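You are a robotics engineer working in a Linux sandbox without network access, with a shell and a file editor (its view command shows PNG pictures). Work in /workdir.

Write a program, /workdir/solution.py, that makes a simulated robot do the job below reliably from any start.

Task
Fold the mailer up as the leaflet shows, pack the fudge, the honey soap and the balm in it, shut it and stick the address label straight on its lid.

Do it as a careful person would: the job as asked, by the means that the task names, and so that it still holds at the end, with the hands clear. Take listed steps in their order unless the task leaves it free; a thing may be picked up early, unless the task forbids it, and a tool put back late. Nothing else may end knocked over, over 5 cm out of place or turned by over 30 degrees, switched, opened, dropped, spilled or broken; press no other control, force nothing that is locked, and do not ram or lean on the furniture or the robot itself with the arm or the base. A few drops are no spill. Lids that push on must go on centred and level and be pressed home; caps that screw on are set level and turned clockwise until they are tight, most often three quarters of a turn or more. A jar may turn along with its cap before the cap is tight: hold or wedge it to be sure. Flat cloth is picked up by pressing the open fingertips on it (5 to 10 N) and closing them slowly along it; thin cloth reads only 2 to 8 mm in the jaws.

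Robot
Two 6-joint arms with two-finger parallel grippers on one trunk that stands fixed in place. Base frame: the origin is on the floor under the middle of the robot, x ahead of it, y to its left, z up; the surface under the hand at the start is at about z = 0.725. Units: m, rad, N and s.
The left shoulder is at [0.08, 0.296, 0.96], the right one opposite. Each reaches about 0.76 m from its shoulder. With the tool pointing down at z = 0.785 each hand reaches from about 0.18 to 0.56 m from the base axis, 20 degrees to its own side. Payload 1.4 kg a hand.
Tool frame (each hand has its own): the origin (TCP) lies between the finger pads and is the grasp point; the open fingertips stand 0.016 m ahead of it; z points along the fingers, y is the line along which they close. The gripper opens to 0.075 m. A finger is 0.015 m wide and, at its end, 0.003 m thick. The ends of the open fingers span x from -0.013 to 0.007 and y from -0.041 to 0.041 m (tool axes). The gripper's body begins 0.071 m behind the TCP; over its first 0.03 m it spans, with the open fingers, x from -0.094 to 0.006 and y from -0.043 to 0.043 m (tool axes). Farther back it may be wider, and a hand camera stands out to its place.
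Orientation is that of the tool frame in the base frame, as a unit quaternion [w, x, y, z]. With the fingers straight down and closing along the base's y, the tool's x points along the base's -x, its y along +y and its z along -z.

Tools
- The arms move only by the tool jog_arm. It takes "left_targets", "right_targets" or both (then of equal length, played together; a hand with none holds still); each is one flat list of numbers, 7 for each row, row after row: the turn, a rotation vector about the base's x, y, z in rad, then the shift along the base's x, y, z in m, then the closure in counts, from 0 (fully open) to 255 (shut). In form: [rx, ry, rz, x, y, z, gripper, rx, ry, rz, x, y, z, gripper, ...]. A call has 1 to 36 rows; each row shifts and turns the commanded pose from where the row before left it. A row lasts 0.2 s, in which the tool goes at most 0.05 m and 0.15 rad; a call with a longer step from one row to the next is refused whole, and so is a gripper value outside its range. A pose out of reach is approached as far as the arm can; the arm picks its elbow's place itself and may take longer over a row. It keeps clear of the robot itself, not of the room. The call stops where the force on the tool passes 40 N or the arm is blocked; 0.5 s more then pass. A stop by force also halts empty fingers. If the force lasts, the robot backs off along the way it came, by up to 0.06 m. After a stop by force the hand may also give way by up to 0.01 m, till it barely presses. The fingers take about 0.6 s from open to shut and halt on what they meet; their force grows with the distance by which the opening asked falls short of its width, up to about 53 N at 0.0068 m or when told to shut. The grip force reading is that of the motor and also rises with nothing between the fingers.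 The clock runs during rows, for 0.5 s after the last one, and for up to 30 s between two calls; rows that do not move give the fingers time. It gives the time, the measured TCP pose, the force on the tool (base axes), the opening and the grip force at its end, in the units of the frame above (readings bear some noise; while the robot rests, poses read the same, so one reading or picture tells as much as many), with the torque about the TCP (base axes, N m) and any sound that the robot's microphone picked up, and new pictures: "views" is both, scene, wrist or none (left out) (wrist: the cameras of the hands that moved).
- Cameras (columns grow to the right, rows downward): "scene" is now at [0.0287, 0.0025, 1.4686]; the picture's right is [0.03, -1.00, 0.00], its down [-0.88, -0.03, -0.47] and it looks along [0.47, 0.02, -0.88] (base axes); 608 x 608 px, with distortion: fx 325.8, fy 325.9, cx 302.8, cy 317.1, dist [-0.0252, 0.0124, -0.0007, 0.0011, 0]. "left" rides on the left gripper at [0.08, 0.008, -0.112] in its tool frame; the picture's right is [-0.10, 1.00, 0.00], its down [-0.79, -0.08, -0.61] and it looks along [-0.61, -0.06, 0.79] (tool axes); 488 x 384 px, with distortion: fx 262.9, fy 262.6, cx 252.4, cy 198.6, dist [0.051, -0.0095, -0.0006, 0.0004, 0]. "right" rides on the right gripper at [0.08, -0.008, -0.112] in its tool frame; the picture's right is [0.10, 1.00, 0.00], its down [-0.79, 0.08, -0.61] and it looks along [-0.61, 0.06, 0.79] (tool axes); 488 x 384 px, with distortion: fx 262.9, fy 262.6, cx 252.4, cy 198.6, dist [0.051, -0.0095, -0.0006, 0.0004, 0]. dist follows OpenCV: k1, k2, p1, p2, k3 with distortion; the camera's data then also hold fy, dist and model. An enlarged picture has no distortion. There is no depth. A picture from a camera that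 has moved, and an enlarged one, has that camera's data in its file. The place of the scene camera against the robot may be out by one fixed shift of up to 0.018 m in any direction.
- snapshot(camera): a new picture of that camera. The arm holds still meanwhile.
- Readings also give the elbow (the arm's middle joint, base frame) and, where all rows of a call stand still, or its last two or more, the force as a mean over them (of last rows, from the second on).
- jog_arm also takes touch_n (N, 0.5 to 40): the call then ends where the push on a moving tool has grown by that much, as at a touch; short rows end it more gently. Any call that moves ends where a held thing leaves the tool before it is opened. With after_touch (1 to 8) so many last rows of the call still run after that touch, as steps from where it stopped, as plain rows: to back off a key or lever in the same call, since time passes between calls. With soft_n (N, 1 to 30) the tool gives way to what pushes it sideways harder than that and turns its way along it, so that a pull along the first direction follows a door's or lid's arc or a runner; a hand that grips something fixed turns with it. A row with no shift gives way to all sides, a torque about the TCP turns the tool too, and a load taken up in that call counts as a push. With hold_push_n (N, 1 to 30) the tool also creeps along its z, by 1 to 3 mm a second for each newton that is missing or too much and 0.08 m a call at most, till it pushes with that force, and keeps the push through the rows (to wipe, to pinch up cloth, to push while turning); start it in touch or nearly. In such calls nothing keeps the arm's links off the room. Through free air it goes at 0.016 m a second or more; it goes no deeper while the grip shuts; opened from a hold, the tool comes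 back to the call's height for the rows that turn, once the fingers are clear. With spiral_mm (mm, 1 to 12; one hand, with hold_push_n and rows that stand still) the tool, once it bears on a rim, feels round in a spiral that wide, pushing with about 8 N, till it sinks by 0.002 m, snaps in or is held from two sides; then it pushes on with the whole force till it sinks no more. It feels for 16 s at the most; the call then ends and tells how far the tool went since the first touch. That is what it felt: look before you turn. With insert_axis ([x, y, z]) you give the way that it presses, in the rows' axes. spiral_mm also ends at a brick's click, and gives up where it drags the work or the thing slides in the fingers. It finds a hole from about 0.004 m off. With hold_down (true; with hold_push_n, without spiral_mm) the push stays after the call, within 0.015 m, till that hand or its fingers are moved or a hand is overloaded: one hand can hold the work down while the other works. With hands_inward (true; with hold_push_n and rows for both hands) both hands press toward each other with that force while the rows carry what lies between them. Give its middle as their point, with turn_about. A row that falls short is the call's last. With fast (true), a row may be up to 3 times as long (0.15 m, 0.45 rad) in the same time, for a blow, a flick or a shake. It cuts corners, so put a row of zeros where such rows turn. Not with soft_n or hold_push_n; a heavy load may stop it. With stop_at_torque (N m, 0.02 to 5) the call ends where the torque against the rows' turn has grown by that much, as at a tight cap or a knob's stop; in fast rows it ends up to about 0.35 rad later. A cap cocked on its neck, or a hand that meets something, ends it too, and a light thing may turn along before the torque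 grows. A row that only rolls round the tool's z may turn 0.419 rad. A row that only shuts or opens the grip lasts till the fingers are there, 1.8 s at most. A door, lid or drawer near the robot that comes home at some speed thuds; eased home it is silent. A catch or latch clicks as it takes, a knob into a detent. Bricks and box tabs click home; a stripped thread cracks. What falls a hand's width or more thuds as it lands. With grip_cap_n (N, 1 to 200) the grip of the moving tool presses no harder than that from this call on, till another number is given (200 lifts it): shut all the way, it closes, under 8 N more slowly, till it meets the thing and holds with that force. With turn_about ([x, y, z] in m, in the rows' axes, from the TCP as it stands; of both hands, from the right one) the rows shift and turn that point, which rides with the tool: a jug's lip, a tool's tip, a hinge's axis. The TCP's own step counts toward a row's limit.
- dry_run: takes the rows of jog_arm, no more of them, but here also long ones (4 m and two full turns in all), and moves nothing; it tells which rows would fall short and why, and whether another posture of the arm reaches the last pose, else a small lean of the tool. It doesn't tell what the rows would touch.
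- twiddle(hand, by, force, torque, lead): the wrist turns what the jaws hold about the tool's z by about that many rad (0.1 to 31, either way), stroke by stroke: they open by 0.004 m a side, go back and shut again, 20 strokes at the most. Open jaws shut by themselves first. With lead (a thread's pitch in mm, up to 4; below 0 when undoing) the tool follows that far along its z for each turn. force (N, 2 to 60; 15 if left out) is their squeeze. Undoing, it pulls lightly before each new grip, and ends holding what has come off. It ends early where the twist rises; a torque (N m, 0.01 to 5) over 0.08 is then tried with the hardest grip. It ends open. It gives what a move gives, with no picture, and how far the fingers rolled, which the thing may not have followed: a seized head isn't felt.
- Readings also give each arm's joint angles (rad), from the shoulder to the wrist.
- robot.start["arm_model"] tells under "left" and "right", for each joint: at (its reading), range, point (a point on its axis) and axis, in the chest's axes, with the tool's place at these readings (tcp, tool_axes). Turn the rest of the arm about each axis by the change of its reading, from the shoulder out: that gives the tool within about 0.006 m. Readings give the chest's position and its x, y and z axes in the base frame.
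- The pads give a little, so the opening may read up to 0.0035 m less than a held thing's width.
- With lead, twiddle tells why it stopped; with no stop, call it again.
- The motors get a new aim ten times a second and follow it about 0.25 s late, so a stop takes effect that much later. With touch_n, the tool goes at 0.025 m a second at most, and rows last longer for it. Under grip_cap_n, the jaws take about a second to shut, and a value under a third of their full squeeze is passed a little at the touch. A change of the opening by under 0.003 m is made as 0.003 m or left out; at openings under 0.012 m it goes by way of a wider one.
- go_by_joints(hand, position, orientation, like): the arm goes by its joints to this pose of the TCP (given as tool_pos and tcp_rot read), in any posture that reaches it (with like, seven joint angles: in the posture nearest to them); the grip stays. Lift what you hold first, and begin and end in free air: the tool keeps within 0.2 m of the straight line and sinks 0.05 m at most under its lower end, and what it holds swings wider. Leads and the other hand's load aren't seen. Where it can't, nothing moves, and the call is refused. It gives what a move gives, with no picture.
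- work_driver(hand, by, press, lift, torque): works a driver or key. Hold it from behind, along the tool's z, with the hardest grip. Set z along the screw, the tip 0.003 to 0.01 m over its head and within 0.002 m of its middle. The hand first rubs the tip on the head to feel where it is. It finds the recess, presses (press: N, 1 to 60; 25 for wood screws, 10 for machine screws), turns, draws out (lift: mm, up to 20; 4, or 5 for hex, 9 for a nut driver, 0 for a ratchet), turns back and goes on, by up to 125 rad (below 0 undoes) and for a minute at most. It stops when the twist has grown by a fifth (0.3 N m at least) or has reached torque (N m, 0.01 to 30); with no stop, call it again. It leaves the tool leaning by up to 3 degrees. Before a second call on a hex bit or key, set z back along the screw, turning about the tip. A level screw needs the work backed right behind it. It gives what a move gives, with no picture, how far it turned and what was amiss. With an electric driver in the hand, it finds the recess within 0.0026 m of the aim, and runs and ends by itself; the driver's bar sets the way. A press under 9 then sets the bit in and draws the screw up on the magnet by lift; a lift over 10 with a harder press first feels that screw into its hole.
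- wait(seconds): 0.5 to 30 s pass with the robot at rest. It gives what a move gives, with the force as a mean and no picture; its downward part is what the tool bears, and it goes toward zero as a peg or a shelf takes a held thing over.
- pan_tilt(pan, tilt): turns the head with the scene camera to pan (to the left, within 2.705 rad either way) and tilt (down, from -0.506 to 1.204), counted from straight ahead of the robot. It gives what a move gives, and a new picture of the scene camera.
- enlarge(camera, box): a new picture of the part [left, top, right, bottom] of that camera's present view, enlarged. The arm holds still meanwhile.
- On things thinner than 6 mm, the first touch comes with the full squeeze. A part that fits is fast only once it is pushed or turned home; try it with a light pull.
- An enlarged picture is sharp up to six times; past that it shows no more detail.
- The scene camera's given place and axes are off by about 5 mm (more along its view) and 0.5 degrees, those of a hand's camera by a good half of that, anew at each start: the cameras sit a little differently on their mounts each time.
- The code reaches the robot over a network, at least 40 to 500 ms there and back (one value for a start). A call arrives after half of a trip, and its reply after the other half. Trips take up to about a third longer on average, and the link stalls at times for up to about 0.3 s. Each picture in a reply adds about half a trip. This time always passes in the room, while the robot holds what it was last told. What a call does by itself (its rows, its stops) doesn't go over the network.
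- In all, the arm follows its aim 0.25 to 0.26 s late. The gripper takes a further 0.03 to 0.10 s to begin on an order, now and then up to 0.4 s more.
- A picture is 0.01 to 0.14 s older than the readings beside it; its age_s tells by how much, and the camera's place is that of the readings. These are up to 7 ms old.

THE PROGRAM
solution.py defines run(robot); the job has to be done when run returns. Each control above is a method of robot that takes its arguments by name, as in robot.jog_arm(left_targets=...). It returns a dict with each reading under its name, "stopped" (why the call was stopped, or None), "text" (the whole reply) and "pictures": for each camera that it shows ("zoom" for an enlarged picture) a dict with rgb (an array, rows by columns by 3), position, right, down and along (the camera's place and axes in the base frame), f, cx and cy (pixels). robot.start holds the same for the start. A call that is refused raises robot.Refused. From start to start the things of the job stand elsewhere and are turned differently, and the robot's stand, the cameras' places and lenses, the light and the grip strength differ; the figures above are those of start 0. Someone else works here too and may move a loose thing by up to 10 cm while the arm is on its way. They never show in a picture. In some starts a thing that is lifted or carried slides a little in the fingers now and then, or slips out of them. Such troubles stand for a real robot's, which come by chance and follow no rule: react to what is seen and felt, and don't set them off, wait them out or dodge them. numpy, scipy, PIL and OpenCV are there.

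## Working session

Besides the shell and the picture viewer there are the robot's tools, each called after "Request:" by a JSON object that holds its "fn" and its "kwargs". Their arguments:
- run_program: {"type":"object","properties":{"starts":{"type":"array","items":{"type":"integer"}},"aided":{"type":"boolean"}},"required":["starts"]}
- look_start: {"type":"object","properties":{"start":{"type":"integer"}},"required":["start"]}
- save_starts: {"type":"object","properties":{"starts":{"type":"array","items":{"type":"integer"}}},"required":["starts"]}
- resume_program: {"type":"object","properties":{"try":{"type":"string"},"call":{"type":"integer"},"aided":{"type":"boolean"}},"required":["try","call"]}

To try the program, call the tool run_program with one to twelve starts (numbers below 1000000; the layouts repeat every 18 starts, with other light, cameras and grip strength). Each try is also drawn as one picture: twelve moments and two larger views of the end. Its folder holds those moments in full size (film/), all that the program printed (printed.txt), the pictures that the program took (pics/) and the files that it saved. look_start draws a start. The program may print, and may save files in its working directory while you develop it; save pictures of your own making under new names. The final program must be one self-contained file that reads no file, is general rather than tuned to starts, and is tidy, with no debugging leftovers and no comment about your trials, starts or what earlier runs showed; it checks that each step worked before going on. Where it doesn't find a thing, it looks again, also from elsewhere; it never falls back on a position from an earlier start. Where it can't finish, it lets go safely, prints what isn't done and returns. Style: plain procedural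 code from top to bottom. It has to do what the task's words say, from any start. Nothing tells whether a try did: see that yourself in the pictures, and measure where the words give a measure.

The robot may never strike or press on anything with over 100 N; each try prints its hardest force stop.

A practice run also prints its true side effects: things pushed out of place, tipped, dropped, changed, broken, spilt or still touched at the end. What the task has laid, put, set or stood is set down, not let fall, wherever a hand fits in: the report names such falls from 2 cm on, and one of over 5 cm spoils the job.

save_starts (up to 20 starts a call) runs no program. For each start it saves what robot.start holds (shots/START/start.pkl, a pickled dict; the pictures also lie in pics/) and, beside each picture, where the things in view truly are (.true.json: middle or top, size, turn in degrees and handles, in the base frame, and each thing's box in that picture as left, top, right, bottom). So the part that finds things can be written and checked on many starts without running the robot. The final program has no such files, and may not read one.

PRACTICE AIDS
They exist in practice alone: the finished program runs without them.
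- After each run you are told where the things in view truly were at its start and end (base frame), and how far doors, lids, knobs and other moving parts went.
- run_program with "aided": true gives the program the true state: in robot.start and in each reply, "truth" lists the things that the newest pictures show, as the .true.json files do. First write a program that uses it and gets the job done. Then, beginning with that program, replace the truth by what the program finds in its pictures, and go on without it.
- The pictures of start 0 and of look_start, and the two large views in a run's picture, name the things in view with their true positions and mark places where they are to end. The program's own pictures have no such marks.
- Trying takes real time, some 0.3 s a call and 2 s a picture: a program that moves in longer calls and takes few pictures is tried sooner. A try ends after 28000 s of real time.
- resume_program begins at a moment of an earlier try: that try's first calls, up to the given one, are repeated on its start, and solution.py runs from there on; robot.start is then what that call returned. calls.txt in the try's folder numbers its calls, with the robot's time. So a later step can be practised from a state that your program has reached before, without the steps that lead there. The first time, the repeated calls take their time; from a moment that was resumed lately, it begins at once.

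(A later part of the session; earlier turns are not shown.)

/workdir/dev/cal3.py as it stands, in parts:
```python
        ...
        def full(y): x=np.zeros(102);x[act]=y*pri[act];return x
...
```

```bash
cd /workdir
mkdir -p src; cat > src/10_base.py <<'EOF'
"""Fold a roll-end mailer, pack it, shut it and label it.

Poses are 4x4 matrices. Lengths are in millimetres and angles in degrees, except at the robot's interface.
The mailer's frame lies under the middle of its floor: u towards the lid, v to the left, w up.
"""
import cv2
import numpy as np
from scipy.ndimage import map_coordinates

SIDES = ("left", "right")
SIGN = {"left": 1, "right": -1}
OTHER = {"left": "right", "right": "left"}
TABLE = 725.0
TIP = 16.0
OPEN = 75.0
JOINTS = [0, 1, 3, 4, 5, 6]
X, Y, Z = np.eye(3)
S = {}


class Failed(Exception):
    """A step did not work and cannot be made good."""


# ---------------------------------------------------------------- geometry

def vec(*a):
    return np.array(a, float)


def unit(v):
    v = np.asarray(v, float)
    return v / np.linalg.norm(v, axis=-1, keepdims=True)


def rodrigues(w):
    return cv2.Rodrigues(np.asarray(w, float))[0]


def rotvec(R):
    w = 0.5 * vec(R[2, 1] - R[1, 2], R[0, 2] - R[2, 0], R[1, 0] - R[0, 1])
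    s, c = np.linalg.norm(w), 0.5 * (R[0, 0] + R[1, 1] + R[2, 2] - 1)
    if s < 1e-6:
        return w if c > 0 else cv2.Rodrigues(np.ascontiguousarray(R[:3, :3]))[0].ravel()
    return w * np.arctan2(s, c) / s


def pose(R=None, p=(0, 0, 0)):
    T = np.eye(4)
    if R is not None:
        T[:3, :3] = R[:3, :3]
    T[:3, 3] = p
    return T


def shift(*p):
    return pose(None, p if len(p) == 3 else p[0])


def turn(axis, degrees, about=(0, 0, 0)):
    R = rodrigues(unit(axis) * np.radians(degrees))
    return pose(R, about - R @ np.asarray(about, float))


def twist(x):
    return pose(rodrigues(x[:3]), x[3:6])


def inv(T):
    return pose(T[:3, :3].T, -T[:3, :3].T @ T[:3, 3])


def apply(T, points):
    return np.asarray(points, float) @ T[:3, :3].T + T[:3, 3]


def squared_up(R):
    u, _, vt = np.linalg.svd(np.asarray(R, float))
    return u @ vt


def blend(A, B, s):
    R = rodrigues(s * rotvec(B[:3, :3] @ A[:3, :3].T)) @ A[:3, :3]
    return pose(R, A[:3, 3] + s * (B[:3, 3] - A[:3, 3]))


def gap(A, B):
    """Distance (mm) and angle (degrees) between two poses."""
    return np.linalg.norm(A[:3, 3] - B[:3, 3]), np.degrees(np.linalg.norm(rotvec(A[:3, :3] @ B[:3, :3].T)))


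def heading(T):
    return np.degrees(np.arctan2(T[1, 0], T[0, 0]))


def wrap(degrees, period=360.0):
    return (degrees + period / 2) % period - period / 2


def hand(p, yaw=0.0, pitch=0.0, roll=0.0):
    """Pose of the fingertips at p. With no angles they point down and the hand's camera is on the -x side.

    yaw turns the hand about the vertical, pitch swings the tips away from the camera's side,
    roll swings them to the hand's left.
    """
    down = pose(np.diag([-1.0, 1.0, -1.0]))
    return shift(p) @ turn(Z, yaw) @ turn(Y, -pitch) @ turn(X, roll) @ down


def gauss_newton(residuals, x, steps, rounds=6):
    """Least squares with numeric derivatives; returns the solution and its normal matrix."""
    x = np.array(x, float)
    for _ in range(rounds):
        r = residuals(x)
        J = np.stack([(residuals(x + d) - r) / s for d, s in zip(np.diag(steps), steps)], 1)
        x -= np.linalg.solve(J.T @ J, J.T @ r)
    return x, J.T @ J
EOF
cat > src/20_arm.py <<'EOF'


# ---------------------------------------------------------------- arms

def read_arm(start, side):
    """Kinematic model of an arm. Its tool point is the middle of the fingertips."""
    m = start["arm_model"][side]
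    chest = 1e3 * np.array(start["chest position"])
    tcp = pose(squared_up(np.array(m["tool_axes"]).T), 1e3 * np.array(m["tcp"]) + chest)
    arm = {"at": np.array(m["at"])[JOINTS], "range": np.array(m["range"])[JOINTS],
           "point": 1e3 * np.array(m["point"])[JOINTS] + chest, "axis": unit(np.array(m["axis"])[JOINTS]),
           "tip": tcp @ shift(0, 0, TIP), "error": np.zeros(18), "views": [], "width": OPEN}
    arm["eye"] = inv(arm["tip"]) @ given_camera(start["pictures"][side])
    arm["aim"] = np.array(start[side + "_joint angles"])[JOINTS]
    arm["sent"] = read_tcp(start, side)
    return arm


def read_tcp(reply, side):
    w, *v = reply[side + "_tcp_rot"]
    n = np.linalg.norm(v)
    return pose(rodrigues(np.array(v) / n * 2 * np.arctan2(n, w)), 1e3 * np.array(reply[side + "_tool_pos"]))


def chain(arm, q):
    """Fingertip pose, joint points and joint axes of the nominal arm."""
    R, t, points, axes = np.eye(3), np.zeros(3), [], []
    for point, axis, angle in zip(arm["point"], arm["axis"], q - arm["at"]):
        points.append(R @ point + t)
        axes.append(R @ axis)
        R = R @ rodrigues(axis * angle)
        t = points[-1] - R @ point
    return pose(R, t) @ arm["tip"], np.array(points), np.array(axes)


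def mount(arm, error):
    return shift(arm["point"][0]) @ twist(error[6:12]) @ shift(-arm["point"][0])


def true_tip(arm, q, error=None):
    error = arm["error"] if error is None else error
    return mount(arm, error) @ chain(arm, q + error[:6])[0]


def true_eye(arm, q, error=None):
    error = arm["error"] if error is None else error
    return true_tip(arm, q, error) @ arm["eye"] @ twist(error[12:])


def solve(arm, T, q=None):
    """Joint readings that truly bring the fingertips to T, and how far (mm) they fall short."""
    offset = arm["error"][:6]
    goal = inv(mount(arm, arm["error"])) @ T
    q = np.array(arm["aim"] if q is None else q)
    low, high = arm["range"].T + [[0.02], [-0.02]]
    for _ in range(40):
        now, points, axes = chain(arm, q + offset)
        e = np.r_[goal[:3, 3] - now[:3, 3], 150 * rotvec(goal[:3, :3] @ now[:3, :3].T)]
        if np.linalg.norm(e) < 0.02:
            break
        J = np.vstack([np.cross(axes, now[:3, 3] - points).T, 150 * axes.T])
        step = J.T @ np.linalg.solve(J @ J.T + 25 * np.eye(6), e)
        q = np.clip(q + step * min(1, 0.4 / np.abs(step).max()), low, high)
    return q, np.linalg.norm(e)


def joints(side):
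    return np.array(S["reply"][side + "_joint angles"])[JOINTS]


def tip(side):
    """Where the fingertips truly are."""
    return true_tip(S[side], joints(side))


def aim(side):
    """Where the fingertips were last told to be."""
    return true_tip(S[side], S[side]["aim"])


def opening(side):
    return 1e3 * S["reply"][side + "_gripper_width"]


def force(side):
    return np.array(S["reply"][side + "_contact_force"])


def waypoints(side, path, speed):
    """Cuts a path into rows of (joint readings, opening). Its items are poses, openings or (pose, opening)."""
    arm = S[side]
    T, width, q, rows = aim(side), arm["width"], arm["aim"], []
    for item in path:
        if isinstance(item, tuple):
            goal, goal_width = item
        else:
            goal, goal_width = (T, item) if np.isscalar(item) else (item, width)
        far, angle = gap(T, goal)
        count = max(1, int(np.ceil(max(far / (0.2 * speed), angle / min(7.0, 0.2 * speed), abs(goal_width - width) / 25) - 1e-3)))
        for i in range(1, count + 1):
            q, short = solve(arm, blend(T, goal, i / count), q)
            if short > 8:
                raise Failed(f"the {side} hand cannot reach {np.round(goal[:3, 3])}")
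            rows.append((q, width + (goal_width - width) * i / count))
        T, width = goal, goal_width
    return rows


def move(paths, speed=150.0, settle=0, views=None, **options):
    """Plays a path for one hand or both ({side: path}); the shorter one is stretched to end with the other."""
    plans = {side: waypoints(side, path, speed) for side, path in paths.items()}
    count = max(len(rows) for rows in plans.values())
    for side, rows in plans.items():
        knots = np.array([np.r_[S[side]["aim"], S[side]["width"]]] + [np.r_[q, width] for q, width in rows])
        at = np.r_[np.arange(1, count + 1) * len(rows) / count, [len(rows)] * settle]
        plans[side] = np.stack([np.interp(at, np.arange(len(knots)), column) for column in knots.T], 1)
    total = count + settle
    size = int(np.ceil(total / np.ceil(total / 36)))
    for first in range(0, total, size):
        call = dict(options)
        for side, rows in plans.items():
            call[side + "_targets"] = targets(side, rows[first:first + size])
        if views and first + size >= total:
            call["views"] = views
        S["reply"] = S["robot"].jog_arm(**call)
        if S["reply"]["stopped"]:
            for side in plans:
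                take_stock(side)
            break
    return S["reply"]


def targets(side, rows):
    """The robot's relative rows for these joint readings and openings."""
    arm, flat = S[side], []
    for row in rows:
        T = chain(arm, row[:6])[0] @ shift(0, 0, -TIP)
        w, d = rotvec(T[:3, :3] @ arm["sent"][:3, :3].T), (T[:3, 3] - arm["sent"][:3, 3]) / 1e3
        w, d = w * min(1, 0.149 / (np.linalg.norm(w) + 1e-9)), d * min(1, 0.0498 / (np.linalg.norm(d) + 1e-9))
        arm["sent"] = pose(rodrigues(w) @ arm["sent"][:3, :3], arm["sent"][:3, 3] + 1e3 * d)
        arm["aim"], arm["width"] = row[:6], row[6]
        flat += [*map(float, w), *map(float, d), float(np.clip(255 * (1 - row[6] / OPEN), 0, 255))]
    return flat


def take_stock(side):
    """After a stop the robot's command starts anew from where the hand is."""
    S[side]["aim"] = joints(side)
    S[side]["sent"] = chain(S[side], joints(side))[0] @ shift(0, 0, -TIP)


def go(side, *path, **options):
    return move({side: path}, **options)
EOF
cat > src/30_cam.py <<'EOF'


# ---------------------------------------------------------------- cameras

def given_camera(picture):
    axes = np.stack([picture["right"], picture["down"], picture["along"]], 1)
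    return pose(squared_up(axes), 1e3 * np.array(picture["position"]))


def view_of(picture, camera):
    """A picture with its lens, the best known pose of its camera and a measure of yellowness."""
    rgb = picture["rgb"][..., :3].astype(np.float32)
    view = {"rgb": rgb, "camera": camera, "f": vec(picture["f"], picture.get("fy") or picture["f"]),
            "centre": vec(picture["cx"], picture["cy"]), "dist": picture.get("dist"),
            "yellow": (np.minimum(rgb[..., 0], rgb[..., 1]) - rgb[..., 2]) / (rgb.sum(-1) + 20)}
    if camera == "scene":
        view["pose"] = S["scene"] @ given_camera(picture)
    else:
        view["joints"] = joints(camera)
        view["pose"] = true_eye(S[camera], view["joints"])
    return view


def snapshot(camera):
    return view_of(S["robot"].snapshot(camera=camera)["pictures"][camera], camera)


def close_up(points, margin=10.0):
    """An enlarged scene picture that holds these points."""
    spots = project(S["overview"], points)
    middle, half = (spots.max(0) + spots.min(0)) / 2, max(51, (spots.max(0) - spots.min(0)).max() / 2 + margin)
    size = S["overview"]["rgb"].shape[0]
    half = min(half, size / 2 - 1)
    middle = np.clip(middle, half, size - 1 - half)
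    box = [int(v) for v in (*(middle - half), *(middle + half))]
    return view_of(S["robot"].enlarge(camera="scene", box=box)["pictures"]["zoom"], "scene")


def project(view, points, camera_pose=None):
    c = apply(inv(view["pose"] if camera_pose is None else camera_pose), points)
    depth = np.maximum(c[..., 2], 1.0)
    x, y = c[..., 0] / depth, c[..., 1] / depth
    if view["dist"] is not None:
        k1, k2, p1, p2, k3 = view["dist"]
        r2 = np.minimum(x * x + y * y, 3.0)
        k = 1 + r2 * (k1 + r2 * (k2 + r2 * k3))
        x, y = x * k + 2 * p1 * x * y + p2 * (r2 + 2 * x * x), y * k + p1 * (r2 + 2 * y * y) + 2 * p2 * x * y
    return np.stack([x, y], -1) * view["f"] + view["centre"]


def sample(image, spots, order=1):
    return map_coordinates(image, [spots[..., 1], spots[..., 0]], order=order, mode="constant")


def from_above(view, image, frame, xs, ys):
    """The image as it lies on the x-y plane of a frame: rows go with xs, columns with ys."""
    x, y = np.meshgrid(xs, ys, indexing="ij")
    spots = project(view, apply(frame, np.stack([x, y, 0 * x], -1))).astype(np.float32)
    return cv2.remap(image, spots[..., 0], spots[..., 1], cv2.INTER_LINEAR)


def unhidden(view):
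    """1 where the picture shows the room, 0 at its rim and behind the shut fingers of its own hand."""
    mask = np.zeros(view["rgb"].shape[:2], np.uint8)
    mask[3:-3, 3:-3] = 1
    if view["camera"] != "scene":
        own = [(235, 148), (210, 200), (165, 250), (160, 275), (90, 285), (90, 384), (445, 384), (445, 285),
               (345, 270), (335, 240), (290, 195), (270, 148)]
        cv2.fillPoly(mask, [np.array(own)], 0)
    return mask
EOF
cat > src/40_blank.py <<'EOF'


# ---------------------------------------------------------------- the flat blank, and calibration against it

CARD = 3.0
RIM = [  # free edges of the left half, clockwise as seen from above
    [(-118.7, 10.5), (-118.7, 90.3)],
    [(-116.9, 90.3), (-115.0, 117.8), (-101.8, 142.3), (-63.6, 142.3), (-59.8, 138.6)],
    [(-57.9, 145), (-57.9, 157)],
    [(-53.8, 158), (-50.9, 224.0), (-42, 224.0)], [(-18, 224.0), (18, 224.0)], [(42, 224.0), (50.9, 224.0), (53.8, 158)],
    [(57.9, 157), (57.9, 145)],
    [(59.8, 138.6), (63.6, 142.3), (101.8, 142.3), (115.3, 117.8), (116.8, 95)],
    [(126.6, 99.2), (133.8, 109.6), (143.9, 119), (156, 127.8), (169.2, 136.3), (203.8, 136.3), (222.7, 83.6)],
    [(231, 77.6), (266, 77.6), (275, 75.2), (282.8, 68), (286, 60), (286, 0)],
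]
SLOTS = [[(u, 84.6), (u + 24, 84.6), (u + 24, 89.4), (u, 89.4), (u, 84.6)] for u in (-42, 18)]


def edge_points(lines, spacing=3.0):
    """Points along the edges of both halves of the blank's top face, with their outward normals."""
    points, normals = [], []
    for line in lines:
        for a, b in zip(np.array(line[:-1], float), np.array(line[1:], float)):
            count = max(1, int(np.linalg.norm(b - a) / spacing))
            du, dv = unit(b - a)
            for u, v in a + np.outer((np.arange(count) + 0.5) / count, b - a):
                points += [(u, v, CARD), (u, -v, CARD)]
                normals += [(-dv, du, 0), (-dv, -du, 0)]
    return np.array(points), np.array(normals)


def find_edges(view, points, normals, tangents, reach, camera_pose=None):
    """Looks across each model edge for the step from card to background.

    Gives the spots found, the edges' normals in the picture and which of them were found.
    """
    spots = project(view, points, camera_pose)
    along = unit(project(view, points + tangents, camera_pose) - spots + 1e-9)
    across = np.stack([-along[:, 1], along[:, 0]], 1)
    across *= np.sign(((project(view, points + normals, camera_pose) - spots) * across).sum(1))[:, None]
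    s = np.arange(-reach - 2, reach + 2.01, 0.5)
    lines = spots[:, None] + across[:, None] * s[None, :, None]
    warmth = sample(view["rgb"][..., 0] - view["rgb"][..., 2], lines)
    yellow, free = sample(view["yellow"], lines), sample(unhidden(view), lines, 0)
    step, s = warmth[:, 2:-6] - warmth[:, 6:-2], s[4:-4]
    valid = step * (yellow[:, :-8] > 0.15) * (yellow[:, 8:] < 0.1) * free[:, :-8] * free[:, 8:]
    best = (np.minimum(valid, 60) * np.exp(-0.5 * (s / reach) ** 2) if reach > 6 else valid).argmax(1)
    each, inner = np.arange(len(best)), np.clip(best, 1, len(s) - 2)
    a, b, c = (step[each, inner + k] for k in (-1, 0, 1))
    offset = s[inner] + 0.5 * np.clip(0.5 * (a - c) / np.minimum(a - 2 * b + c, -1e-3), -1, 1)
    return spots + across * offset[:, None], across, (valid[each, best] > 15) & (best == inner)


def locate_camera(view, blank, reaches=(40, 30, 20, 12, 8, 5, 3, 3)):
    """The camera's pose from the outline of the flat blank, with its weight matrix; None if it does not fit."""
    points, normals = edge_points(RIM + SLOTS)
    points, normals = apply(blank, points), normals @ blank[:3, :3].T
    tangents, T = np.cross(normals, Z), view["pose"]
    for reach in reaches:
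        spots, across, found = find_edges(view, points, normals, tangents, reach, T)
        if found.sum() < 60:
            return None
        stiff = vec(55, 55, 55, 0.3, 0.3, 0.3) * reach if reach > 6 else np.full(6, 1e-3)
        for _ in range(3):
            def miss(x):
                return ((project(view, points[found], T @ twist(x)) - spots[found]) * across[found]).sum(1)
            r = miss(np.zeros(6))
            weight = 1 / np.sqrt(1 + (r / max(0.5, (reach - 2) / 4)) ** 2)
            x, H = gauss_newton(lambda x: np.r_[weight * miss(x), stiff * x], np.zeros(6), [1e-5] * 3 + [1e-2] * 3, 1)
            T = T @ twist(x)
    return (T, H) if np.mean(np.abs(r) < 1.0) > 0.75 else None


def blank_mask(us, vs):
    half = np.array([p for line in RIM for p in line])
    outline = np.vstack([half, half[::-1] * [1, -1]])
    mask = np.zeros((len(us), len(vs)), np.float32)
    cells = np.stack([(outline[:, 1] - vs[0]) / (vs[1] - vs[0]), (outline[:, 0] - us[0]) / (us[1] - us[0])], 1)
    cv2.fillPoly(mask, [np.round(cells * 16).astype(np.int32)], 1.0, shift=4)
    return mask


def search_blank(view):
    """The flat blank's pose on the table, by trying its shape in every direction; None if it is not in sight."""
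    us, vs = np.arange(-150, 316, 4.0), np.arange(-256, 257, 4.0)
    shape = 2 * blank_mask(us, vs) - 1
    card = (view["yellow"] > 0.17).astype(np.float32)
    xs = np.arange(-600, 601, 4.0)
    best = (0.0, None)
    for angle in range(-90, 91, 3):
        frame = shift(400, 0, TABLE) @ turn(Z, angle)
        score = cv2.matchTemplate(from_above(view, card, frame @ shift(0, 0, CARD), xs, xs), shape, cv2.TM_CCORR)
        i, j = np.unravel_index(score.argmax(), score.shape)
        if score[i, j] > best[0]:
            best = (score[i, j], frame @ shift(xs[i] - us[0], xs[j] - vs[0], 0))
    return best[1] if best[0] > 0.6 * (shape > 0).sum() else None


def fit_arm(side):
    """Joint offsets, mount error and camera error that explain the hand camera's views of the blank."""
    arm = S[side]
    spread = np.r_[[0.04] * 6, [0.012] * 3, [8.0] * 3, [0.005] * 3, [2.5] * 3]
    slack = np.diag([0.002] * 3 + [0.6] * 3) ** 2
    weights = [np.linalg.inv(np.linalg.cholesky(2 * np.linalg.inv(H) + slack)) for _, _, H in arm["views"]]

    def misses(error):
        deltas = [inv(T) @ true_eye(arm, q, error) for q, T, _ in arm["views"]]
        return np.array([W @ np.r_[rotvec(D), D[:3, 3]] for W, D in zip(weights, deltas)])

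    trust = np.ones((len(weights), 1))
    for _ in range(3):
        arm["error"], _ = gauss_newton(lambda e: np.r_[(trust * misses(e)).ravel(), e / spread], arm["error"], spread * 1e-3, 2)
        sizes = np.linalg.norm(misses(arm["error"]), axis=1, keepdims=True)
        trust = 1 / np.sqrt(1 + (sizes / 5) ** 2)
    return sizes.ravel()
EOF
cat > src/50_start.py <<'EOF'


def park_pose(side):
    return hand((300, SIGN[side] * 480, 980), yaw=SIGN[side] * 20)


def park(*sides):
    move({side: [shift(0, 0, max(0, 900 - aim(side)[2, 3])) @ aim(side), park_pose(side)] for side in sides}, speed=220)


def begin(robot):
    S.clear()
    S.update(robot=robot, reply=robot.start, scene=np.eye(4))
    for side in SIDES:
        S[side] = read_arm(robot.start, side)
    move({side: [(park_pose(side), 0.0)] for side in SIDES}, speed=220)
    S["overview"] = snapshot("scene")
    blank = search_blank(S["overview"])
    if blank is None:
        raise Failed("the flat mailer was not found")
    view = close_up(apply(blank, edge_points(RIM)[0]), 15)
    T, H = locate_camera(view, blank, (20, 12, 8, 5, 3, 3))
    S["scene"] = T @ inv(view["pose"])
    S["overview"]["pose"] = T
    S["box"] = blank


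def calibration_poses(side):
    arm, sign = S[side], SIGN[side]
    wanted = [(0, 0, 0), (-60, 0, 0), (-110, 0, 0), (-90, 0, 35), (-40, -30, 0), (0, 0, -45), (0, 30, 0),
              (0, 0, 40), (50, 0, -35), (70, 0, 0), (40, -25, 0), (0, 15, -20)]
    poses, q = [], arm["aim"]
    for yaw, pitch, roll in wanted:
        for far in (260, 300, 220, 340):
            T = hand((0, 0, 0), sign * yaw, pitch, sign * roll)
            eye = T @ arm["eye"]
            look = eye[:3, :3] @ unit((0, -0.25, 1))
            T = shift(apply(S["box"], (20, sign * 30, 0)) - far * look - eye[:3, 3]) @ T
            if T[2, 3] > TABLE + 100 and solve(arm, T, arm["at"])[1] < 0.1:
                poses.append(T)
                break
    return poses


def calibrate(side):
    arm = S[side]
    for T in calibration_poses(side):
        reply = go(side, T, speed=220, settle=1, views="wrist")
        view = view_of(reply["pictures"][side], side)
        found = locate_camera(view, S["box"])
        if found:
            arm["views"].append((view["joints"], *found))
            sizes = fit_arm(side)
    print(side, len(arm["views"]), np.round(sizes, 1), np.round(np.degrees(arm["error"][:9]), 2), np.round(arm["error"][9:12], 1), np.round(arm["error"][15:], 1))
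    park(side)
EOF
cat > dev/devtools.py <<'EOF'


# ---------------------------------------------------------------- DEV ONLY
import pickle, base64, zlib
np.set_printoptions(precision=1, suppress=True, linewidth=220)
class Counting:
    def __init__(self, robot, n): self.r, self.n, self.start, self.Refused, self.truth = robot, n, robot.start, robot.Refused, {}
    def __getattr__(self, name):
        def f(**kw):
            self.n += 1
            out = getattr(self.r, name)(**kw)
            if out.get("truth"): self.truth.update({t["name"]: t for t in out["truth"]}); self.fresh = {t["name"]: t for t in out["truth"]}
            if out.get("stopped"): print("   [stop]", self.n, str(out["stopped"])[:150])
            if name == "jog_arm":
                for k, v in out.items():
                    if "sound" in k or "heard" in k or "micro" in k: print("   [sound]", self.n, k, v)
            return out
        return f
def mark(name):
    st = {k: v for k, v in S.items() if k != "robot"}
    st["reply"] = {k: v for k, v in st["reply"].items() if k != "pictures"}
    st["overview"] = dict(st["overview"], rgb=np.zeros((608, 608, 0)), yellow=None)
    pickle.dump((S["robot"].n, st), open(f"state_{name}.pkl", "wb"))
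    print("MARK", name, "call", S["robot"].n, "t", S["reply"]["t"])
def restore(robot):
    n, st = pickle.loads(zlib.decompress(base64.b64decode(STATE)))
    S.clear(); S.update(st); S["robot"] = Counting(robot, n)
SHORT = {"front wall": "F", "back wall": "B", "lid": "L", "tuck flap": "T", "front ear": "fe", "back ear": "be", "outer wall": "o", "wall top": "t", "inner wall": "i", "lid wing": "w"}
def truth(tag="", look=True):
    if look:
        close_up(apply(S["box"], [(-130, -200, 0), (-130, 200, 0), (200, 200, 150), (200, -200, 150)]))
    out = []
    for n, t in sorted(getattr(S["robot"], "fresh", {}).items()):
        if "now" in t:
            n = n[7:]; pre = ""
            for sd in SIDES:
                if n.startswith(sd): pre = sd[0].upper(); n = n[len(sd) + 1:]
            if abs(t["now"]) > 0.6: out.append(f"{pre}{SHORT.get(n, n)}={t['now']:.0f}")
        elif n == "mailer": out.insert(0, f"box{[round(1e3 * c) for c in t['centre']]},{t['yaw']:.0f},{t['tilt']}")
    print("T", S["robot"].n, tag, " ".join(out))
def rep(side, tag=""):
    B = inv(S["box"])
    print(" ", S["robot"].n, tag, side, "tip", (B @ tip(side))[:3, 3], "aim", (B @ aim(side))[:3, 3], "F", B[:3, :3] @ force(side), "w", round(opening(side), 1))
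EOF
cat > dev/build.py <<'EOF'
#!/usr/bin/env python3
"""build.py EXPERIMENT [RUN MARK]  -> solution.py"""
import sys,glob,pickle,zlib,base64
src=''.join(open(f).read() for f in sorted(glob.glob('/workdir/src/*.py')))
if sys.argv[1]=='final': open('/workdir/solution.py','w').write(src);sys.exit()
src+=open('/workdir/dev/devtools.py').read()
if len(sys.argv)>2:
    d=glob.glob(f'/workdir/runs/{sys.argv[2]}*')[0]
    b=open(f'{d}/state_{sys.argv[3]}.pkl','rb').read()
    src+='STATE=%r\n'%base64.b64encode(zlib.compress(b));print('resume',d.split('/')[-1],'call',pickle.loads(b)[0])
src+=open(f'/workdir/dev/{sys.argv[1]}.py').read()
compile(src,'s','exec')
open('/workdir/solution.py','w').write(src)
EOF
chmod +x dev/build.py
cat > dev/x0.py <<'EOF'
def run(robot):
    begin(Counting(robot, 0))
    print(S["box"], gap(S["scene"], np.eye(4)))
    for side in SIDES:
        calibrate(side)
    mark("cal")
    s = "right"
    B = S["box"]
    # touch tests
    for w, pitch, roll in [(0, 0, 0), (0, 30, 0), (0, 45, 0), (0, -20, 0), (0, -35, 0), (0, 0, 30), (0, 0, 50), (0, 0, 60), (75, 0, 30), (75, 0, 50), (75, 0, 65), (75, 0, 0)]:
        T = B @ hand((-20, -20, 0), 0, pitch, roll)
        low = min(apply(T, [(0, 39.5 * w / 75, 0), (0, -39.5 * w / 75, 0)])[:, 2]) - T[2, 3]
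        T = shift(0, 0, -low) @ T
        go(s, (shift(0, 0, 70) @ T, float(w)), shift(0, 0, 35) @ T, settle=1)
        r = go(s, shift(0, 0, -6) @ T, speed=20, touch_n=4)
        rep(s, f"w{w} p{pitch} r{roll} low{low:.1f}")
        if pitch == roll == w == 0: print(r["text"])
        go(s, shift(0, 0, 60) @ aim(s), settle=1)
        rep(s, "   up")
EOF
dev/build.py x0
```

```text
(no output)
```

Request:
{"fn": "run_program", "kwargs": {"starts": [0], "aided": true}}

```text
start 0: the program crashed; ended at 89 s after 35 calls; force stops 0; side effects: none; picture: runs/005_start0/film.png
truly, at the start (base frame, m): mailer middle [0.406, -0.031, 0.726], turned -90.0 degrees; fudge middle [0.55, 0.192, 0.734], turned 158.0 degrees; mailer inside top [0.41, -0.031, 0.728], turned -90.0 degrees; honey soap middle [0.38, 0.367, 0.734], turned -55.0 degrees; balm middle [0.502, 0.295, 0.734], turned 175.0 degrees; address label middle [0.464, -0.336, 0.8], turned -123.0 degrees; mailer left inner wall middle [0.405, 0.164, 0.726], turned to 0.0 degrees (shut 90.0, open 0.0); mailer left wall top middle [0.405, 0.129, 0.726], turned to 0.0 degrees (shut 90.0, open 0.0); mailer left outer wall middle [0.406, 0.094, 0.726], turned to -0.0 degrees (shut 90.0, open 0.0); label feeder middle [0.498, -0.358, 0.762], turned -123.0 degrees; mailer left front ear middle [0.319, 0.084, 0.726], turned to -0.0 degrees (shut 90.0, open 0.0); mailer left back ear middle [0.492, 0.085, 0.726], turned to 0.0 degrees (shut 90.0, open 0.0); mailer left lid wing middle [0.58, 0.075, 0.726], turned to 0.0 degrees (shut 90.0, open 0.0); mailer front wall middle [0.318, -0.031, 0.726], turned to 0.0 degrees (shut 90.0, open 0.0); mailer right inner wall middle [0.406, -0.225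, 0.726], turned to 0.0 degrees (shut 90.0, open 0.0); mailer back wall middle [0.494, -0.03, 0.726], turned to -0.0 degrees (shut 90.0, open 0.0)
truly, at the end (base frame, m): mailer middle [0.407, -0.03, 0.726], turned -90.0 degrees; fudge middle [0.55, 0.192, 0.734], turned 158.0 degrees; mailer inside top [0.411, -0.03, 0.728], turned -90.0 degrees; honey soap middle [0.38, 0.367, 0.734], turned -55.0 degrees; balm middle [0.502, 0.295, 0.734], turned 175.0 degrees; address label middle [0.464, -0.336, 0.8], turned -123.0 degrees; mailer front wall middle [0.319, -0.03, 0.727], turned to 0.0 degrees (shut 90.0, open 0.0); mailer back wall middle [0.495, -0.03, 0.726], turned to -0.0 degrees (shut 90.0, open 0.0); mailer right outer wall middle [0.407, -0.155, 0.727], turned to 0.0 degrees (shut 90.0, open 0.0); mailer right front ear middle [0.32, -0.145, 0.727], turned to 0.0 degrees (shut 90.0, open 0.0); mailer right back ear middle [0.494, -0.145, 0.727], turned to 0.0 degrees (shut 90.0, open 0.0); mailer left outer wall middle [0.407, 0.095, 0.727], turned to 0.0 degrees (shut 90.0, open 0.0); mailer right wall top middle [0.407, -0.19, 0.727], turned to -0.0 degrees (shut 90.0, open 0.0); mailer left front ear middle [0.32, 0.085, 0.727], turned to 0.0 degrees (shut 90.0, open 0.0); mailer left back ear middle [0.493, 0.085, 0.727], turned to 0.0 degrees (shut 90.0, open 0.0); mailer left wall top middle [0.407, 0.13, 0.727], turned to -0.0 degrees (shut 90.0, open 0.0)
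truly, parts that move: mailer left inner wall turns from 90 (shut) to 0 (open) degrees: 0 at the start, 0 to 0 on the way, 0 at the end; mailer left wall top turns from 90 (shut) to 0 (open) degrees: 0 at the start, 0 to 0 on the way, -0 at the end; mailer left outer wall turns from 90 (shut) to 0 (open) degrees: -0 at the start, -0 to -0 on the way, 0 at the end; mailer left front ear turns from 90 (shut) to 0 (open) degrees: -0 at the start, -0 to -0 on the way, 0 at the end; mailer left back ear turns from 90 (shut) to 0 (open) degrees: 0 at the start, 0 to 0 on the way, 0 at the end; mailer left lid wing turns from 90 (shut) to 0 (open) degrees: 0 at the start, 0 to 0 on the way, 0 at the end; mailer front wall turns from 90 (shut) to 0 (open) degrees: 0 at the start, 0 to 0 on the way, 0 at the end; mailer right inner wall turns from 90 (shut) to 0 (open) degrees: 0 at the start, 0 to 0 on the way, -0 at the end
orce: 41.0
right_joint angles: [0.613, 0.92, 0.0, 1.45, 0.749, 1.574, 0.581]
right_elbow: [0.2482, -0.168, 1.1198]
right joints allow a turn about the tool's z of: [1.396, -2.793]
chest position: [0.0, -0.0001, 0.9599]
chest axes: [[1.0, 0.0, 0.0], [0.0, 1.0, 0.0], [0.0, 0.0, 1.0]]
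head pan, tilt: [0.033, 1.079]
stopped in row 11 (right hand): the force on the tool changed by as much as was asked; the commanded pose now lies on the row's line, as far along as the tool got
  26    up right tip [-20.4 -19.5  60.2] aim [-20.5 -19.5  63.3] F [ 1.  -0.1 -1.3] w 0.0
   [stop] 28 stopped in row 10 (right hand): the force on the tool changed by as much as was asked; the commanded pose now lies on the row's line, as far along as 
  28 w0 p30 r0 low0.0 right tip [-19.2 -20.5   6.3] aim [-19.2 -20.5   6.3] F [0.6 0.7 2.7] w 0.0
  29    up right tip [-19.4 -19.6  64. ] aim [-19.2 -20.5  66.3] F [ 0.1 -0.8 -3.2] w 0.0
   [stop] 31 stopped in row 9 (right hand): the force on the tool changed by as much as was asked; the commanded pose now lies on the row's line, as far along as t
  31 w0 p45 r0 low0.0 right tip [-18.7 -18.3   8.5] aim [-18.7 -18.3   8.5] F [ 0.9  0.5 -1.1] w 0.0
  32    up right tip [-20.2 -18.7  65.1] aim [-18.7 -18.3  68.5] F [ 1.3  1.2 -2.7] w 0.0
   [stop] 34 stopped in row 3 (right hand): the force on the tool changed by as much as was asked; the commanded pose now lies on the row's line, as far along as t
  34 w0 p-20 r0 low0.0 right tip [-21.  -20.6  30.9] aim [-21.  -20.6  30.9] F [-0.4 -0.7 -0.6] w 0.0
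  35    up right tip [-14.8 -15.7  87.3] aim [-15.7 -17.6  88.2] F [-4.2 -2.4 -0.6] w 0.0
Traceback (most recent call last):
  File "solution.py", line 567, in run
    go(s, (shift(0, 0, 70) @ T, float(w)), shift(0, 0, 35) @ T, settle=1)
    ~~^^^^^^^^^^^^^^^^^^^^^^^^^^^^^^^^^^^^^^^^^^^^^^^^^^^^^^^^^^^^^^^^^^^
  File "solution.py", line 270, in go
    return move({side: path}, **options)
  File "solution.py", line 228, in move
    plans = {side: waypoints(side, path, speed) for side, path in paths.items()}
                   ~~~~~~~~~^^^^^^^^^^^^^^^^^^^
  File "solution.py", line 220, in waypoints
    raise Failed(f"the {side} hand cannot reach {np.round(goal[:3, 3])}")
<run_path>.Failed: the right hand cannot reach [406. -52. 795.]
```

```bash
cd /workdir; d=$(ls -d runs/* | tail -1); head -c 4200 $d/printed.txt
```

```text
[[  1.   0.   0. 426.]
 [  0.   1.   0. -32.]
 [  0.   0.   1. 725.]
 [  0.   0.   0.   1.]] (np.float64(11.988280406730802), np.float64(0.3264916504857133))
left 9 [5.4 2.4 3.4 2.3 1.1 2.  1.6 3.  1.2] [ 0.1  1.2 -0.4  3.3 -0.9 -2.1  0.4 -0.9 -0. ] [34.   1.7  0.9] [ 4.1 -4.9 -0.9]
right 9 [2.4 2.  2.2 2.2 0.7 1.3 0.8 2.1 1.5] [-0.7  0.2  0.6  0.5 -1.4  0.7 -0.6 -0.6 -0.1] [24.7 -2.3  0.8] [-0.4  0.5 -1. ]
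MARK cal call 23 t 62.6
   [stop] 25 stopped in row 11 (right hand): the force on the tool changed by as much as was asked; the commanded pose now lies on the row's line, as far along as 
  25 w0 p0 r0 low0.0 right tip [-20.5 -19.5   3.3] aim [-20.5 -19.5   3.3] F [-0.1 -0.5  1.7] w 0.0
t: 69.9
left_tool_pos: [0.2755, 0.4847, 0.991]
left_tcp_rot: [0.024, -0.195, 0.98, 0.02]
left_contact_force: [-0.1, -0.2, -1.0]
left_torque: [-0.05, 0.0, 0.0]
left_gripper_width: 0.0
left_gripper_force: 40.5
left_joint angles: [-0.66, 0.152, 0.0, 1.613, 1.319, 1.587, -0.265]
left_elbow: [0.107, 0.3369, 1.2207]
right_tool_pos: [0.3844, -0.0432, 0.7449]
right_tcp_rot: [0.011, -0.016, 1.0, 0.005]
right_contact_force: [-0.1, -0.5, 1.7]
right_torque: [-0.03, -0.04, 0.01]
right_gripper_width: 0.0
right_gripper_force: 41.0
right_joint angles: [0.613, 0.92, 0.0, 1.45, 0.749, 1.574, 0.581]
right_elbow: [0.2482, -0.168, 1.1198]
right joints allow a turn about the tool's z of: [1.396, -2.793]
chest position: [0.0, -0.0001, 0.9599]
chest axes: [[1.0, 0.0, 0.0], [0.0, 1.0, 0.0], [0.0, 0.0, 1.0]]
head pan, tilt: [0.033, 1.079]
stopped in row 11 (right hand): the force on the tool changed by as much as was asked; the commanded pose now lies on the row's line, as far along as the tool got
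  26    up right tip [-20.4 -19.5  60.2] aim [-20.5 -19.5  63.3] F [ 1.  -0.1 -1.3] w 0.0
   [stop] 28 stopped in row 10 (right hand): the force on the tool changed by as much as was asked; the commanded pose now lies on the row's line, as far along as 
  28 w0 p30 r0 low0.0 right tip [-19.2 -20.5   6.3] aim [-19.2 -20.5   6.3] F [0.6 0.7 2.7] w 0.0
  29    up right tip [-19.4 -19.6  64. ] aim [-19.2 -20.5  66.3] F [ 0.1 -0.8 -3.2] w 0.0
   [stop] 31 stopped in row 9 (right hand): the force on the tool changed by as much as was asked; the commanded pose now lies on the row's line, as far along as t
  31 w0 p45 r0 low0.0 right tip [-18.7 -18.3   8.5] aim [-18.7 -18.3   8.5] F [ 0.9  0.5 -1.1] w 0.0
  32    up right tip [-20.2 -18.7  65.1] aim [-18.7 -18.3  68.5] F [ 1.3  1.2 -2.7] w 0.0
   [stop] 34 stopped in row 3 (right hand): the force on the tool changed by as much as was asked; the commanded pose now lies on the row's line, as far along as t
  34 w0 p-20 r0 low0.0 right tip [-21.  -20.6  30.9] aim [-21.  -20.6  30.9] F [-0.4 -0.7 -0.6] w 0.0
  35    up right tip [-14.8 -15.7  87.3] aim [-15.7 -17.6  88.2] F [-4.2 -2.4 -0.6] w 0.0
Traceback (most recent call last):
  File "solution.py", line 567, in run
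    go(s, (shift(0, 0, 70) @ T, float(w)), shift(0, 0, 35) @ T, settle=1)
    ~~^^^^^^^^^^^^^^^^^^^^^^^^^^^^^^^^^^^^^^^^^^^^^^^^^^^^^^^^^^^^^^^^^^^
  File "solution.py", line 270, in go
    return move({side: path}, **options)
  File "solution.py", line 228, in move
    plans = {side: waypoints(side, path, speed) for side, path in paths.items()}
                   ~~~~~~~~~^^^^^^^^^^^^^^^^^^^
  File "solution.py", line 220, in waypoints
    raise Failed(f"the {side} hand cannot reach {np.round(goal[:3, 3])}")
<run_path>.Failed: the right hand cannot reach [406. -52. 795.]
```

```bash
cd /workdir; python3 - <<'EOF'
s=open('src/20_arm.py').read()
s=s.replace('''        call = dict(options)
        for side, rows in plans.items():
            call[side + "_targets"] = targets(side, rows[first:first + size])
''','''        call, sent = dict(options), {}
        for side, rows in plans.items():
            call[side + "_targets"], sent[side] = targets(side, rows[first:first + size])
''').replace('''                take_stock(side)
''','''                take_stock(side, sent[side])
''').replace('''    """The robot's relative rows for these joint readings and openings."""
    arm, flat = S[side], []
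''','''    """The robot's relative rows for these joint readings and openings, and the commanded poses they pass."""
    arm, flat = S[side], []
    sent = [arm["sent"]]
''').replace('''0, 255))]
    return flat
''','''0, 255))]
        sent.append(arm["sent"])
    return flat, sent
''').replace('''def take_stock(side):
    """After a stop the robot's command starts anew from where the hand is."""
    S[side]["aim"] = joints(side)
    S[side]["sent"] = chain(S[side], joints(side))[0] @ shift(0, 0, -TIP)
''','''def take_stock(side, sent):
    """After a stop the robot's command lies on the last row's line, as far along as the hand got, or at the hand."""
    arm, why = S[side], S["reply"]["stopped"]
    T = chain(arm, joints(side))[0] @ shift(0, 0, -TIP)
    row = re.search(r"row (\\d+)", why)
    if row and "row's line" in why:
        A, B = sent[int(row[1]) - 1:][:2]
        d = B[:3, 3] - A[:3, 3]
        T = blend(A, B, (T[:3, 3] - A[:3, 3]) @ d / (d @ d) if d @ d > 0.01 else 0)
    arm["sent"] = T
    arm["aim"] = solve(dict(arm, error=np.zeros(18)), T @ shift(0, 0, TIP), joints(side))[0]
''')
open('src/20_arm.py','w').write(s)
s=open('src/10_base.py').read().replace('import cv2\n','import re\n\nimport cv2\n');open('src/10_base.py','w').write(s)
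s=open('src/40_blank.py').read().replace('[0.012] * 3, [8.0] * 3,','[0.012] * 3, 25, 25, 6,');open('src/40_blank.py','w').write(s)
EOF
cat > dev/x1.py <<'EOF'
def run(robot):
    restore(robot)
    for side in SIDES: print(np.round(fit_arm(side),1))
    B = S["box"]
    H = B @ hand((25, 60, 3), -60, 30)
    go("left", shift(0, 0, 60) @ H, shift(0, 0, 10) @ H)
    go("left", shift(0, 0, -3) @ H, speed=30, settle=1); rep("left")
    s = "right"; w = 30.0
    def P(u, z, roll=-35):
        # inner edge of the lower finger at (u, -45, z)
        return B @ hand((u, -45, z), 90, 0, roll) @ shift(0, -w / 2, 0)
    go(s, (P(-128, 60), w), P(-128, 12))
    go(s, P(-128, 0), speed=30, settle=1); rep(s)
    mark("ready")
    for u in (-122, -118, -115, -112):
        go(s, P(u, 0), speed=20); rep(s); truth(u)
    robot.snapshot(camera="right")
    for u, z in ((-113, 4), (-112, 8), (-110, 15), (-105, 22)):
        go(s, P(u, z), speed=20); rep(s); truth((u, z))
    robot.snapshot(camera="right")
EOF
dev/build.py x1 005 cal
```

```text
resume 005_start0 call 23
```

Request:
{"fn": "resume_program", "kwargs": {"try": "005_start0", "call": 23, "aided": true}}

```text
start 0: the program ran to its end; ended at 86 s after 22 calls; force stops 1, the hardest at 42 N; side effects: gift is still touched; picture: runs/006_start0/film.png
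truly, at the start (base frame, m): mailer middle [0.406, -0.031, 0.726], turned -90.0 degrees; fudge middle [0.55, 0.192, 0.734], turned 158.0 degrees; mailer inside top [0.41, -0.031, 0.728], turned -90.0 degrees; honey soap middle [0.38, 0.367, 0.734], turned -55.0 degrees; balm middle [0.502, 0.295, 0.734], turned 175.0 degrees; address label middle [0.464, -0.336, 0.8], turned -123.0 degrees; mailer left inner wall middle [0.405, 0.164, 0.726], turned to 0.0 degrees (shut 90.0, open 0.0); mailer left wall top middle [0.405, 0.129, 0.726], turned to 0.0 degrees (shut 90.0, open 0.0); mailer left outer wall middle [0.406, 0.094, 0.726], turned to -0.0 degrees (shut 90.0, open 0.0); label feeder middle [0.498, -0.358, 0.762], turned -123.0 degrees; mailer left front ear middle [0.319, 0.084, 0.726], turned to -0.0 degrees (shut 90.0, open 0.0); mailer left back ear middle [0.492, 0.085, 0.726], turned to 0.0 degrees (shut 90.0, open 0.0); mailer left lid wing middle [0.58, 0.075, 0.726], turned to 0.0 degrees (shut 90.0, open 0.0); mailer front wall middle [0.318, -0.031, 0.726], turned to 0.0 degrees (shut 90.0, open 0.0); mailer right inner wall middle [0.406, -0.225, 0.726], turned to 0.0 degrees (shut 90.0, open 0.0); mailer back wall middle [0.494, -0.03, 0.726], turned to -0.0 degrees (shut 90.0, open 0.0)
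truly, at the end (base frame, m): mailer middle [0.406, -0.031, 0.726], turned -90.0 degrees; fudge middle [0.55, 0.192, 0.734], turned 158.0 degrees; mailer inside top [0.41, -0.031, 0.728], turned -90.0 degrees; honey soap middle [0.38, 0.367, 0.734], turned -55.0 degrees; balm middle [0.502, 0.295, 0.734], turned 175.0 degrees; mailer front wall middle [0.319, -0.031, 0.727], turned to 0.1 degrees (shut 90.0, open 0.0); mailer left outer wall middle [0.406, 0.094, 0.727], turned to 0.0 degrees (shut 90.0, open 0.0); mailer right front ear middle [0.32, -0.146, 0.727], turned to -0.0 degrees (shut 90.0, open 0.0); mailer left back ear middle [0.493, 0.084, 0.727], turned to 0.0 degrees (shut 90.0, open 0.0); mailer back wall middle [0.495, -0.031, 0.726], turned to 0.0 degrees (shut 90.0, open 0.0); mailer left wall top middle [0.406, 0.129, 0.727], turned to -0.0 degrees (shut 90.0, open 0.0); mailer left front ear middle [0.32, 0.083, 0.727], turned to 0.0 degrees (shut 90.0, open 0.0); mailer left inner wall middle [0.406, 0.163, 0.727], turned to -0.0 degrees (shut 90.0, open 0.0); mailer right outer wall middle [0.407, -0.156, 0.727], turned to 0.0 degrees (shut 90.0, open 0.0); mailer right wall top middle [0.407, -0.191, 0.727], turned to -0.0 degrees (shut 90.0, open 0.0); mailer left lid wing middle [0.581, 0.074, 0.726], turned to 0.0 degrees (shut 90.0, open 0.0)
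truly, parts that move: mailer left inner wall turns from 90 (shut) to 0 (open) degrees: 0 at the start, 0 to 0 on the way, -0 at the end; mailer left wall top turns from 90 (shut) to 0 (open) degrees: 0 at the start, 0 to 0 on the way, -0 at the end; mailer left outer wall turns from 90 (shut) to 0 (open) degrees: -0 at the start, -0 to -0 on the way, 0 at the end; mailer left front ear turns from 90 (shut) to 0 (open) degrees: -0 at the start, -0 to -0 on the way, 0 at the end; mailer left back ear turns from 90 (shut) to 0 (open) degrees: 0 at the start, 0 to 0 on the way, 0 at the end; mailer left lid wing turns from 90 (shut) to 0 (open) degrees: 0 at the start, 0 to 0 on the way, 0 at the end; mailer front wall turns from 90 (shut) to 0 (open) degrees: 0 at the start, 0 to 0.1 on the way, 0.1 at the end; mailer right inner wall turns from 90 (shut) to 0 (open) degrees: 0 at the start, 0 to 0 on the way, 0 at the end
[5.5 2.4 3.4 2.3 1.  2.1 1.6 2.8 1.2]
[2.3 2.  2.2 2.2 0.7 1.4 0.8 2.  1.4]
  25  left tip [22.8 58.7  5.1] aim [25. 60.  0.] F [-6.1  5.2 16.9] w 0.0
  27  right tip [-117.8  -44.1   10.2] aim [-115.7  -45.     8.6] F [-3.4  1.9  4.4] w 30.0
MARK ready call 27 t 74.6
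  28  right tip [-115.9  -44.9    9.4] aim [-109.7  -45.     8.6] F [-13.4   1.1  15.8] w 30.0
T 29 -122 box[406, -31, 726],-90,0
  30  right tip [-115.2  -45.3    9.3] aim [-105.7  -45.     8.6] F [-17.8   1.6  20.1] w 30.2
T 31 -118 box[406, -31, 726],-90,0
  32  right tip [-115.1  -45.8    8.7] aim [-102.7  -45.     8.6] F [-22.4   1.9  26.1] w 30.2
T 33 -115 box[406, -31, 726],-90,0
   [stop] 34 stopped in row 1 (right hand): the force on the tool passed its limit at 42 N (the readings are from after the stop); the commanded pose is now the me
  34  right tip [-116.8  -44.3    8.9] aim [-116.8  -44.3    8.9] F [-4.6  2.5  9.3] w 29.8
T 35 -112 box[406, -31, 726],-90,0
  36  right tip [-114.4  -46.2    8.7] aim [-100.7  -45.    12.6] F [-20.2   5.4  25.6] w 30.4
T 37 (-113, 4) box[406, -31, 726],-90,0
  38  right tip [-99.8 -46.7  15.2] aim [-99.7 -45.   16.6] F [-0.3  2.5 -2.3] w 30.0
T 39 (-112, 8) box[406, -31, 726],-90,0
  40  right tip [-96.9 -45.   21. ] aim [-97.7 -45.   23.6] F [-0.5  0.4 -2.2] w 30.0
T 41 (-110, 15) box[406, -31, 726],-90,0
  42  right tip [-91.9 -47.1  29. ] aim [-92.7 -45.   30.6] F [-0.8  0.4 -2.6] w 30.0
T 43 (-105, 22) box[406, -31, 726],-90,0
```

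```bash
cd /workdir
cat > dev/x1.py <<'EOF'
def run(robot):
    restore(robot)
    for side in SIDES: fit_arm(side)
    B = S["box"]
    H = B @ hand((25, 60, 3), -60, 30)
    go("left", shift(0, 0, 60) @ H, shift(0, 0, 10) @ H)
    go("left", shift(0, 0, -1) @ H, speed=30, settle=1); rep("left")
    s = "right"; w = 50.0
    def P(u, z, roll=-14, w=w):
        return B @ hand((u, -45, z), 90, 0, roll) @ shift(0, -w / 2, 0)
    go(s, (P(-123, 60), w), P(-123, 12))
    go(s, P(-123, -0.5), speed=30, settle=1); rep(s)
    mark("ready")
    for ww in (44., 38., 34.):
        go(s, ww, settle=1); rep(s); 
    truth()
    S["robot"].snapshot(camera="right")
    T = aim(s)
    for u, z in ((0, 3), (0, 6), (1, 10), (2, 15), (5, 22)):
        go(s, shift(u, 0, z) @ T, speed=20); rep(s); truth((u, z))
    S["robot"].snapshot(camera="right")
EOF
dev/build.py x1 005 cal
```

```text
resume 005_start0 call 23
```

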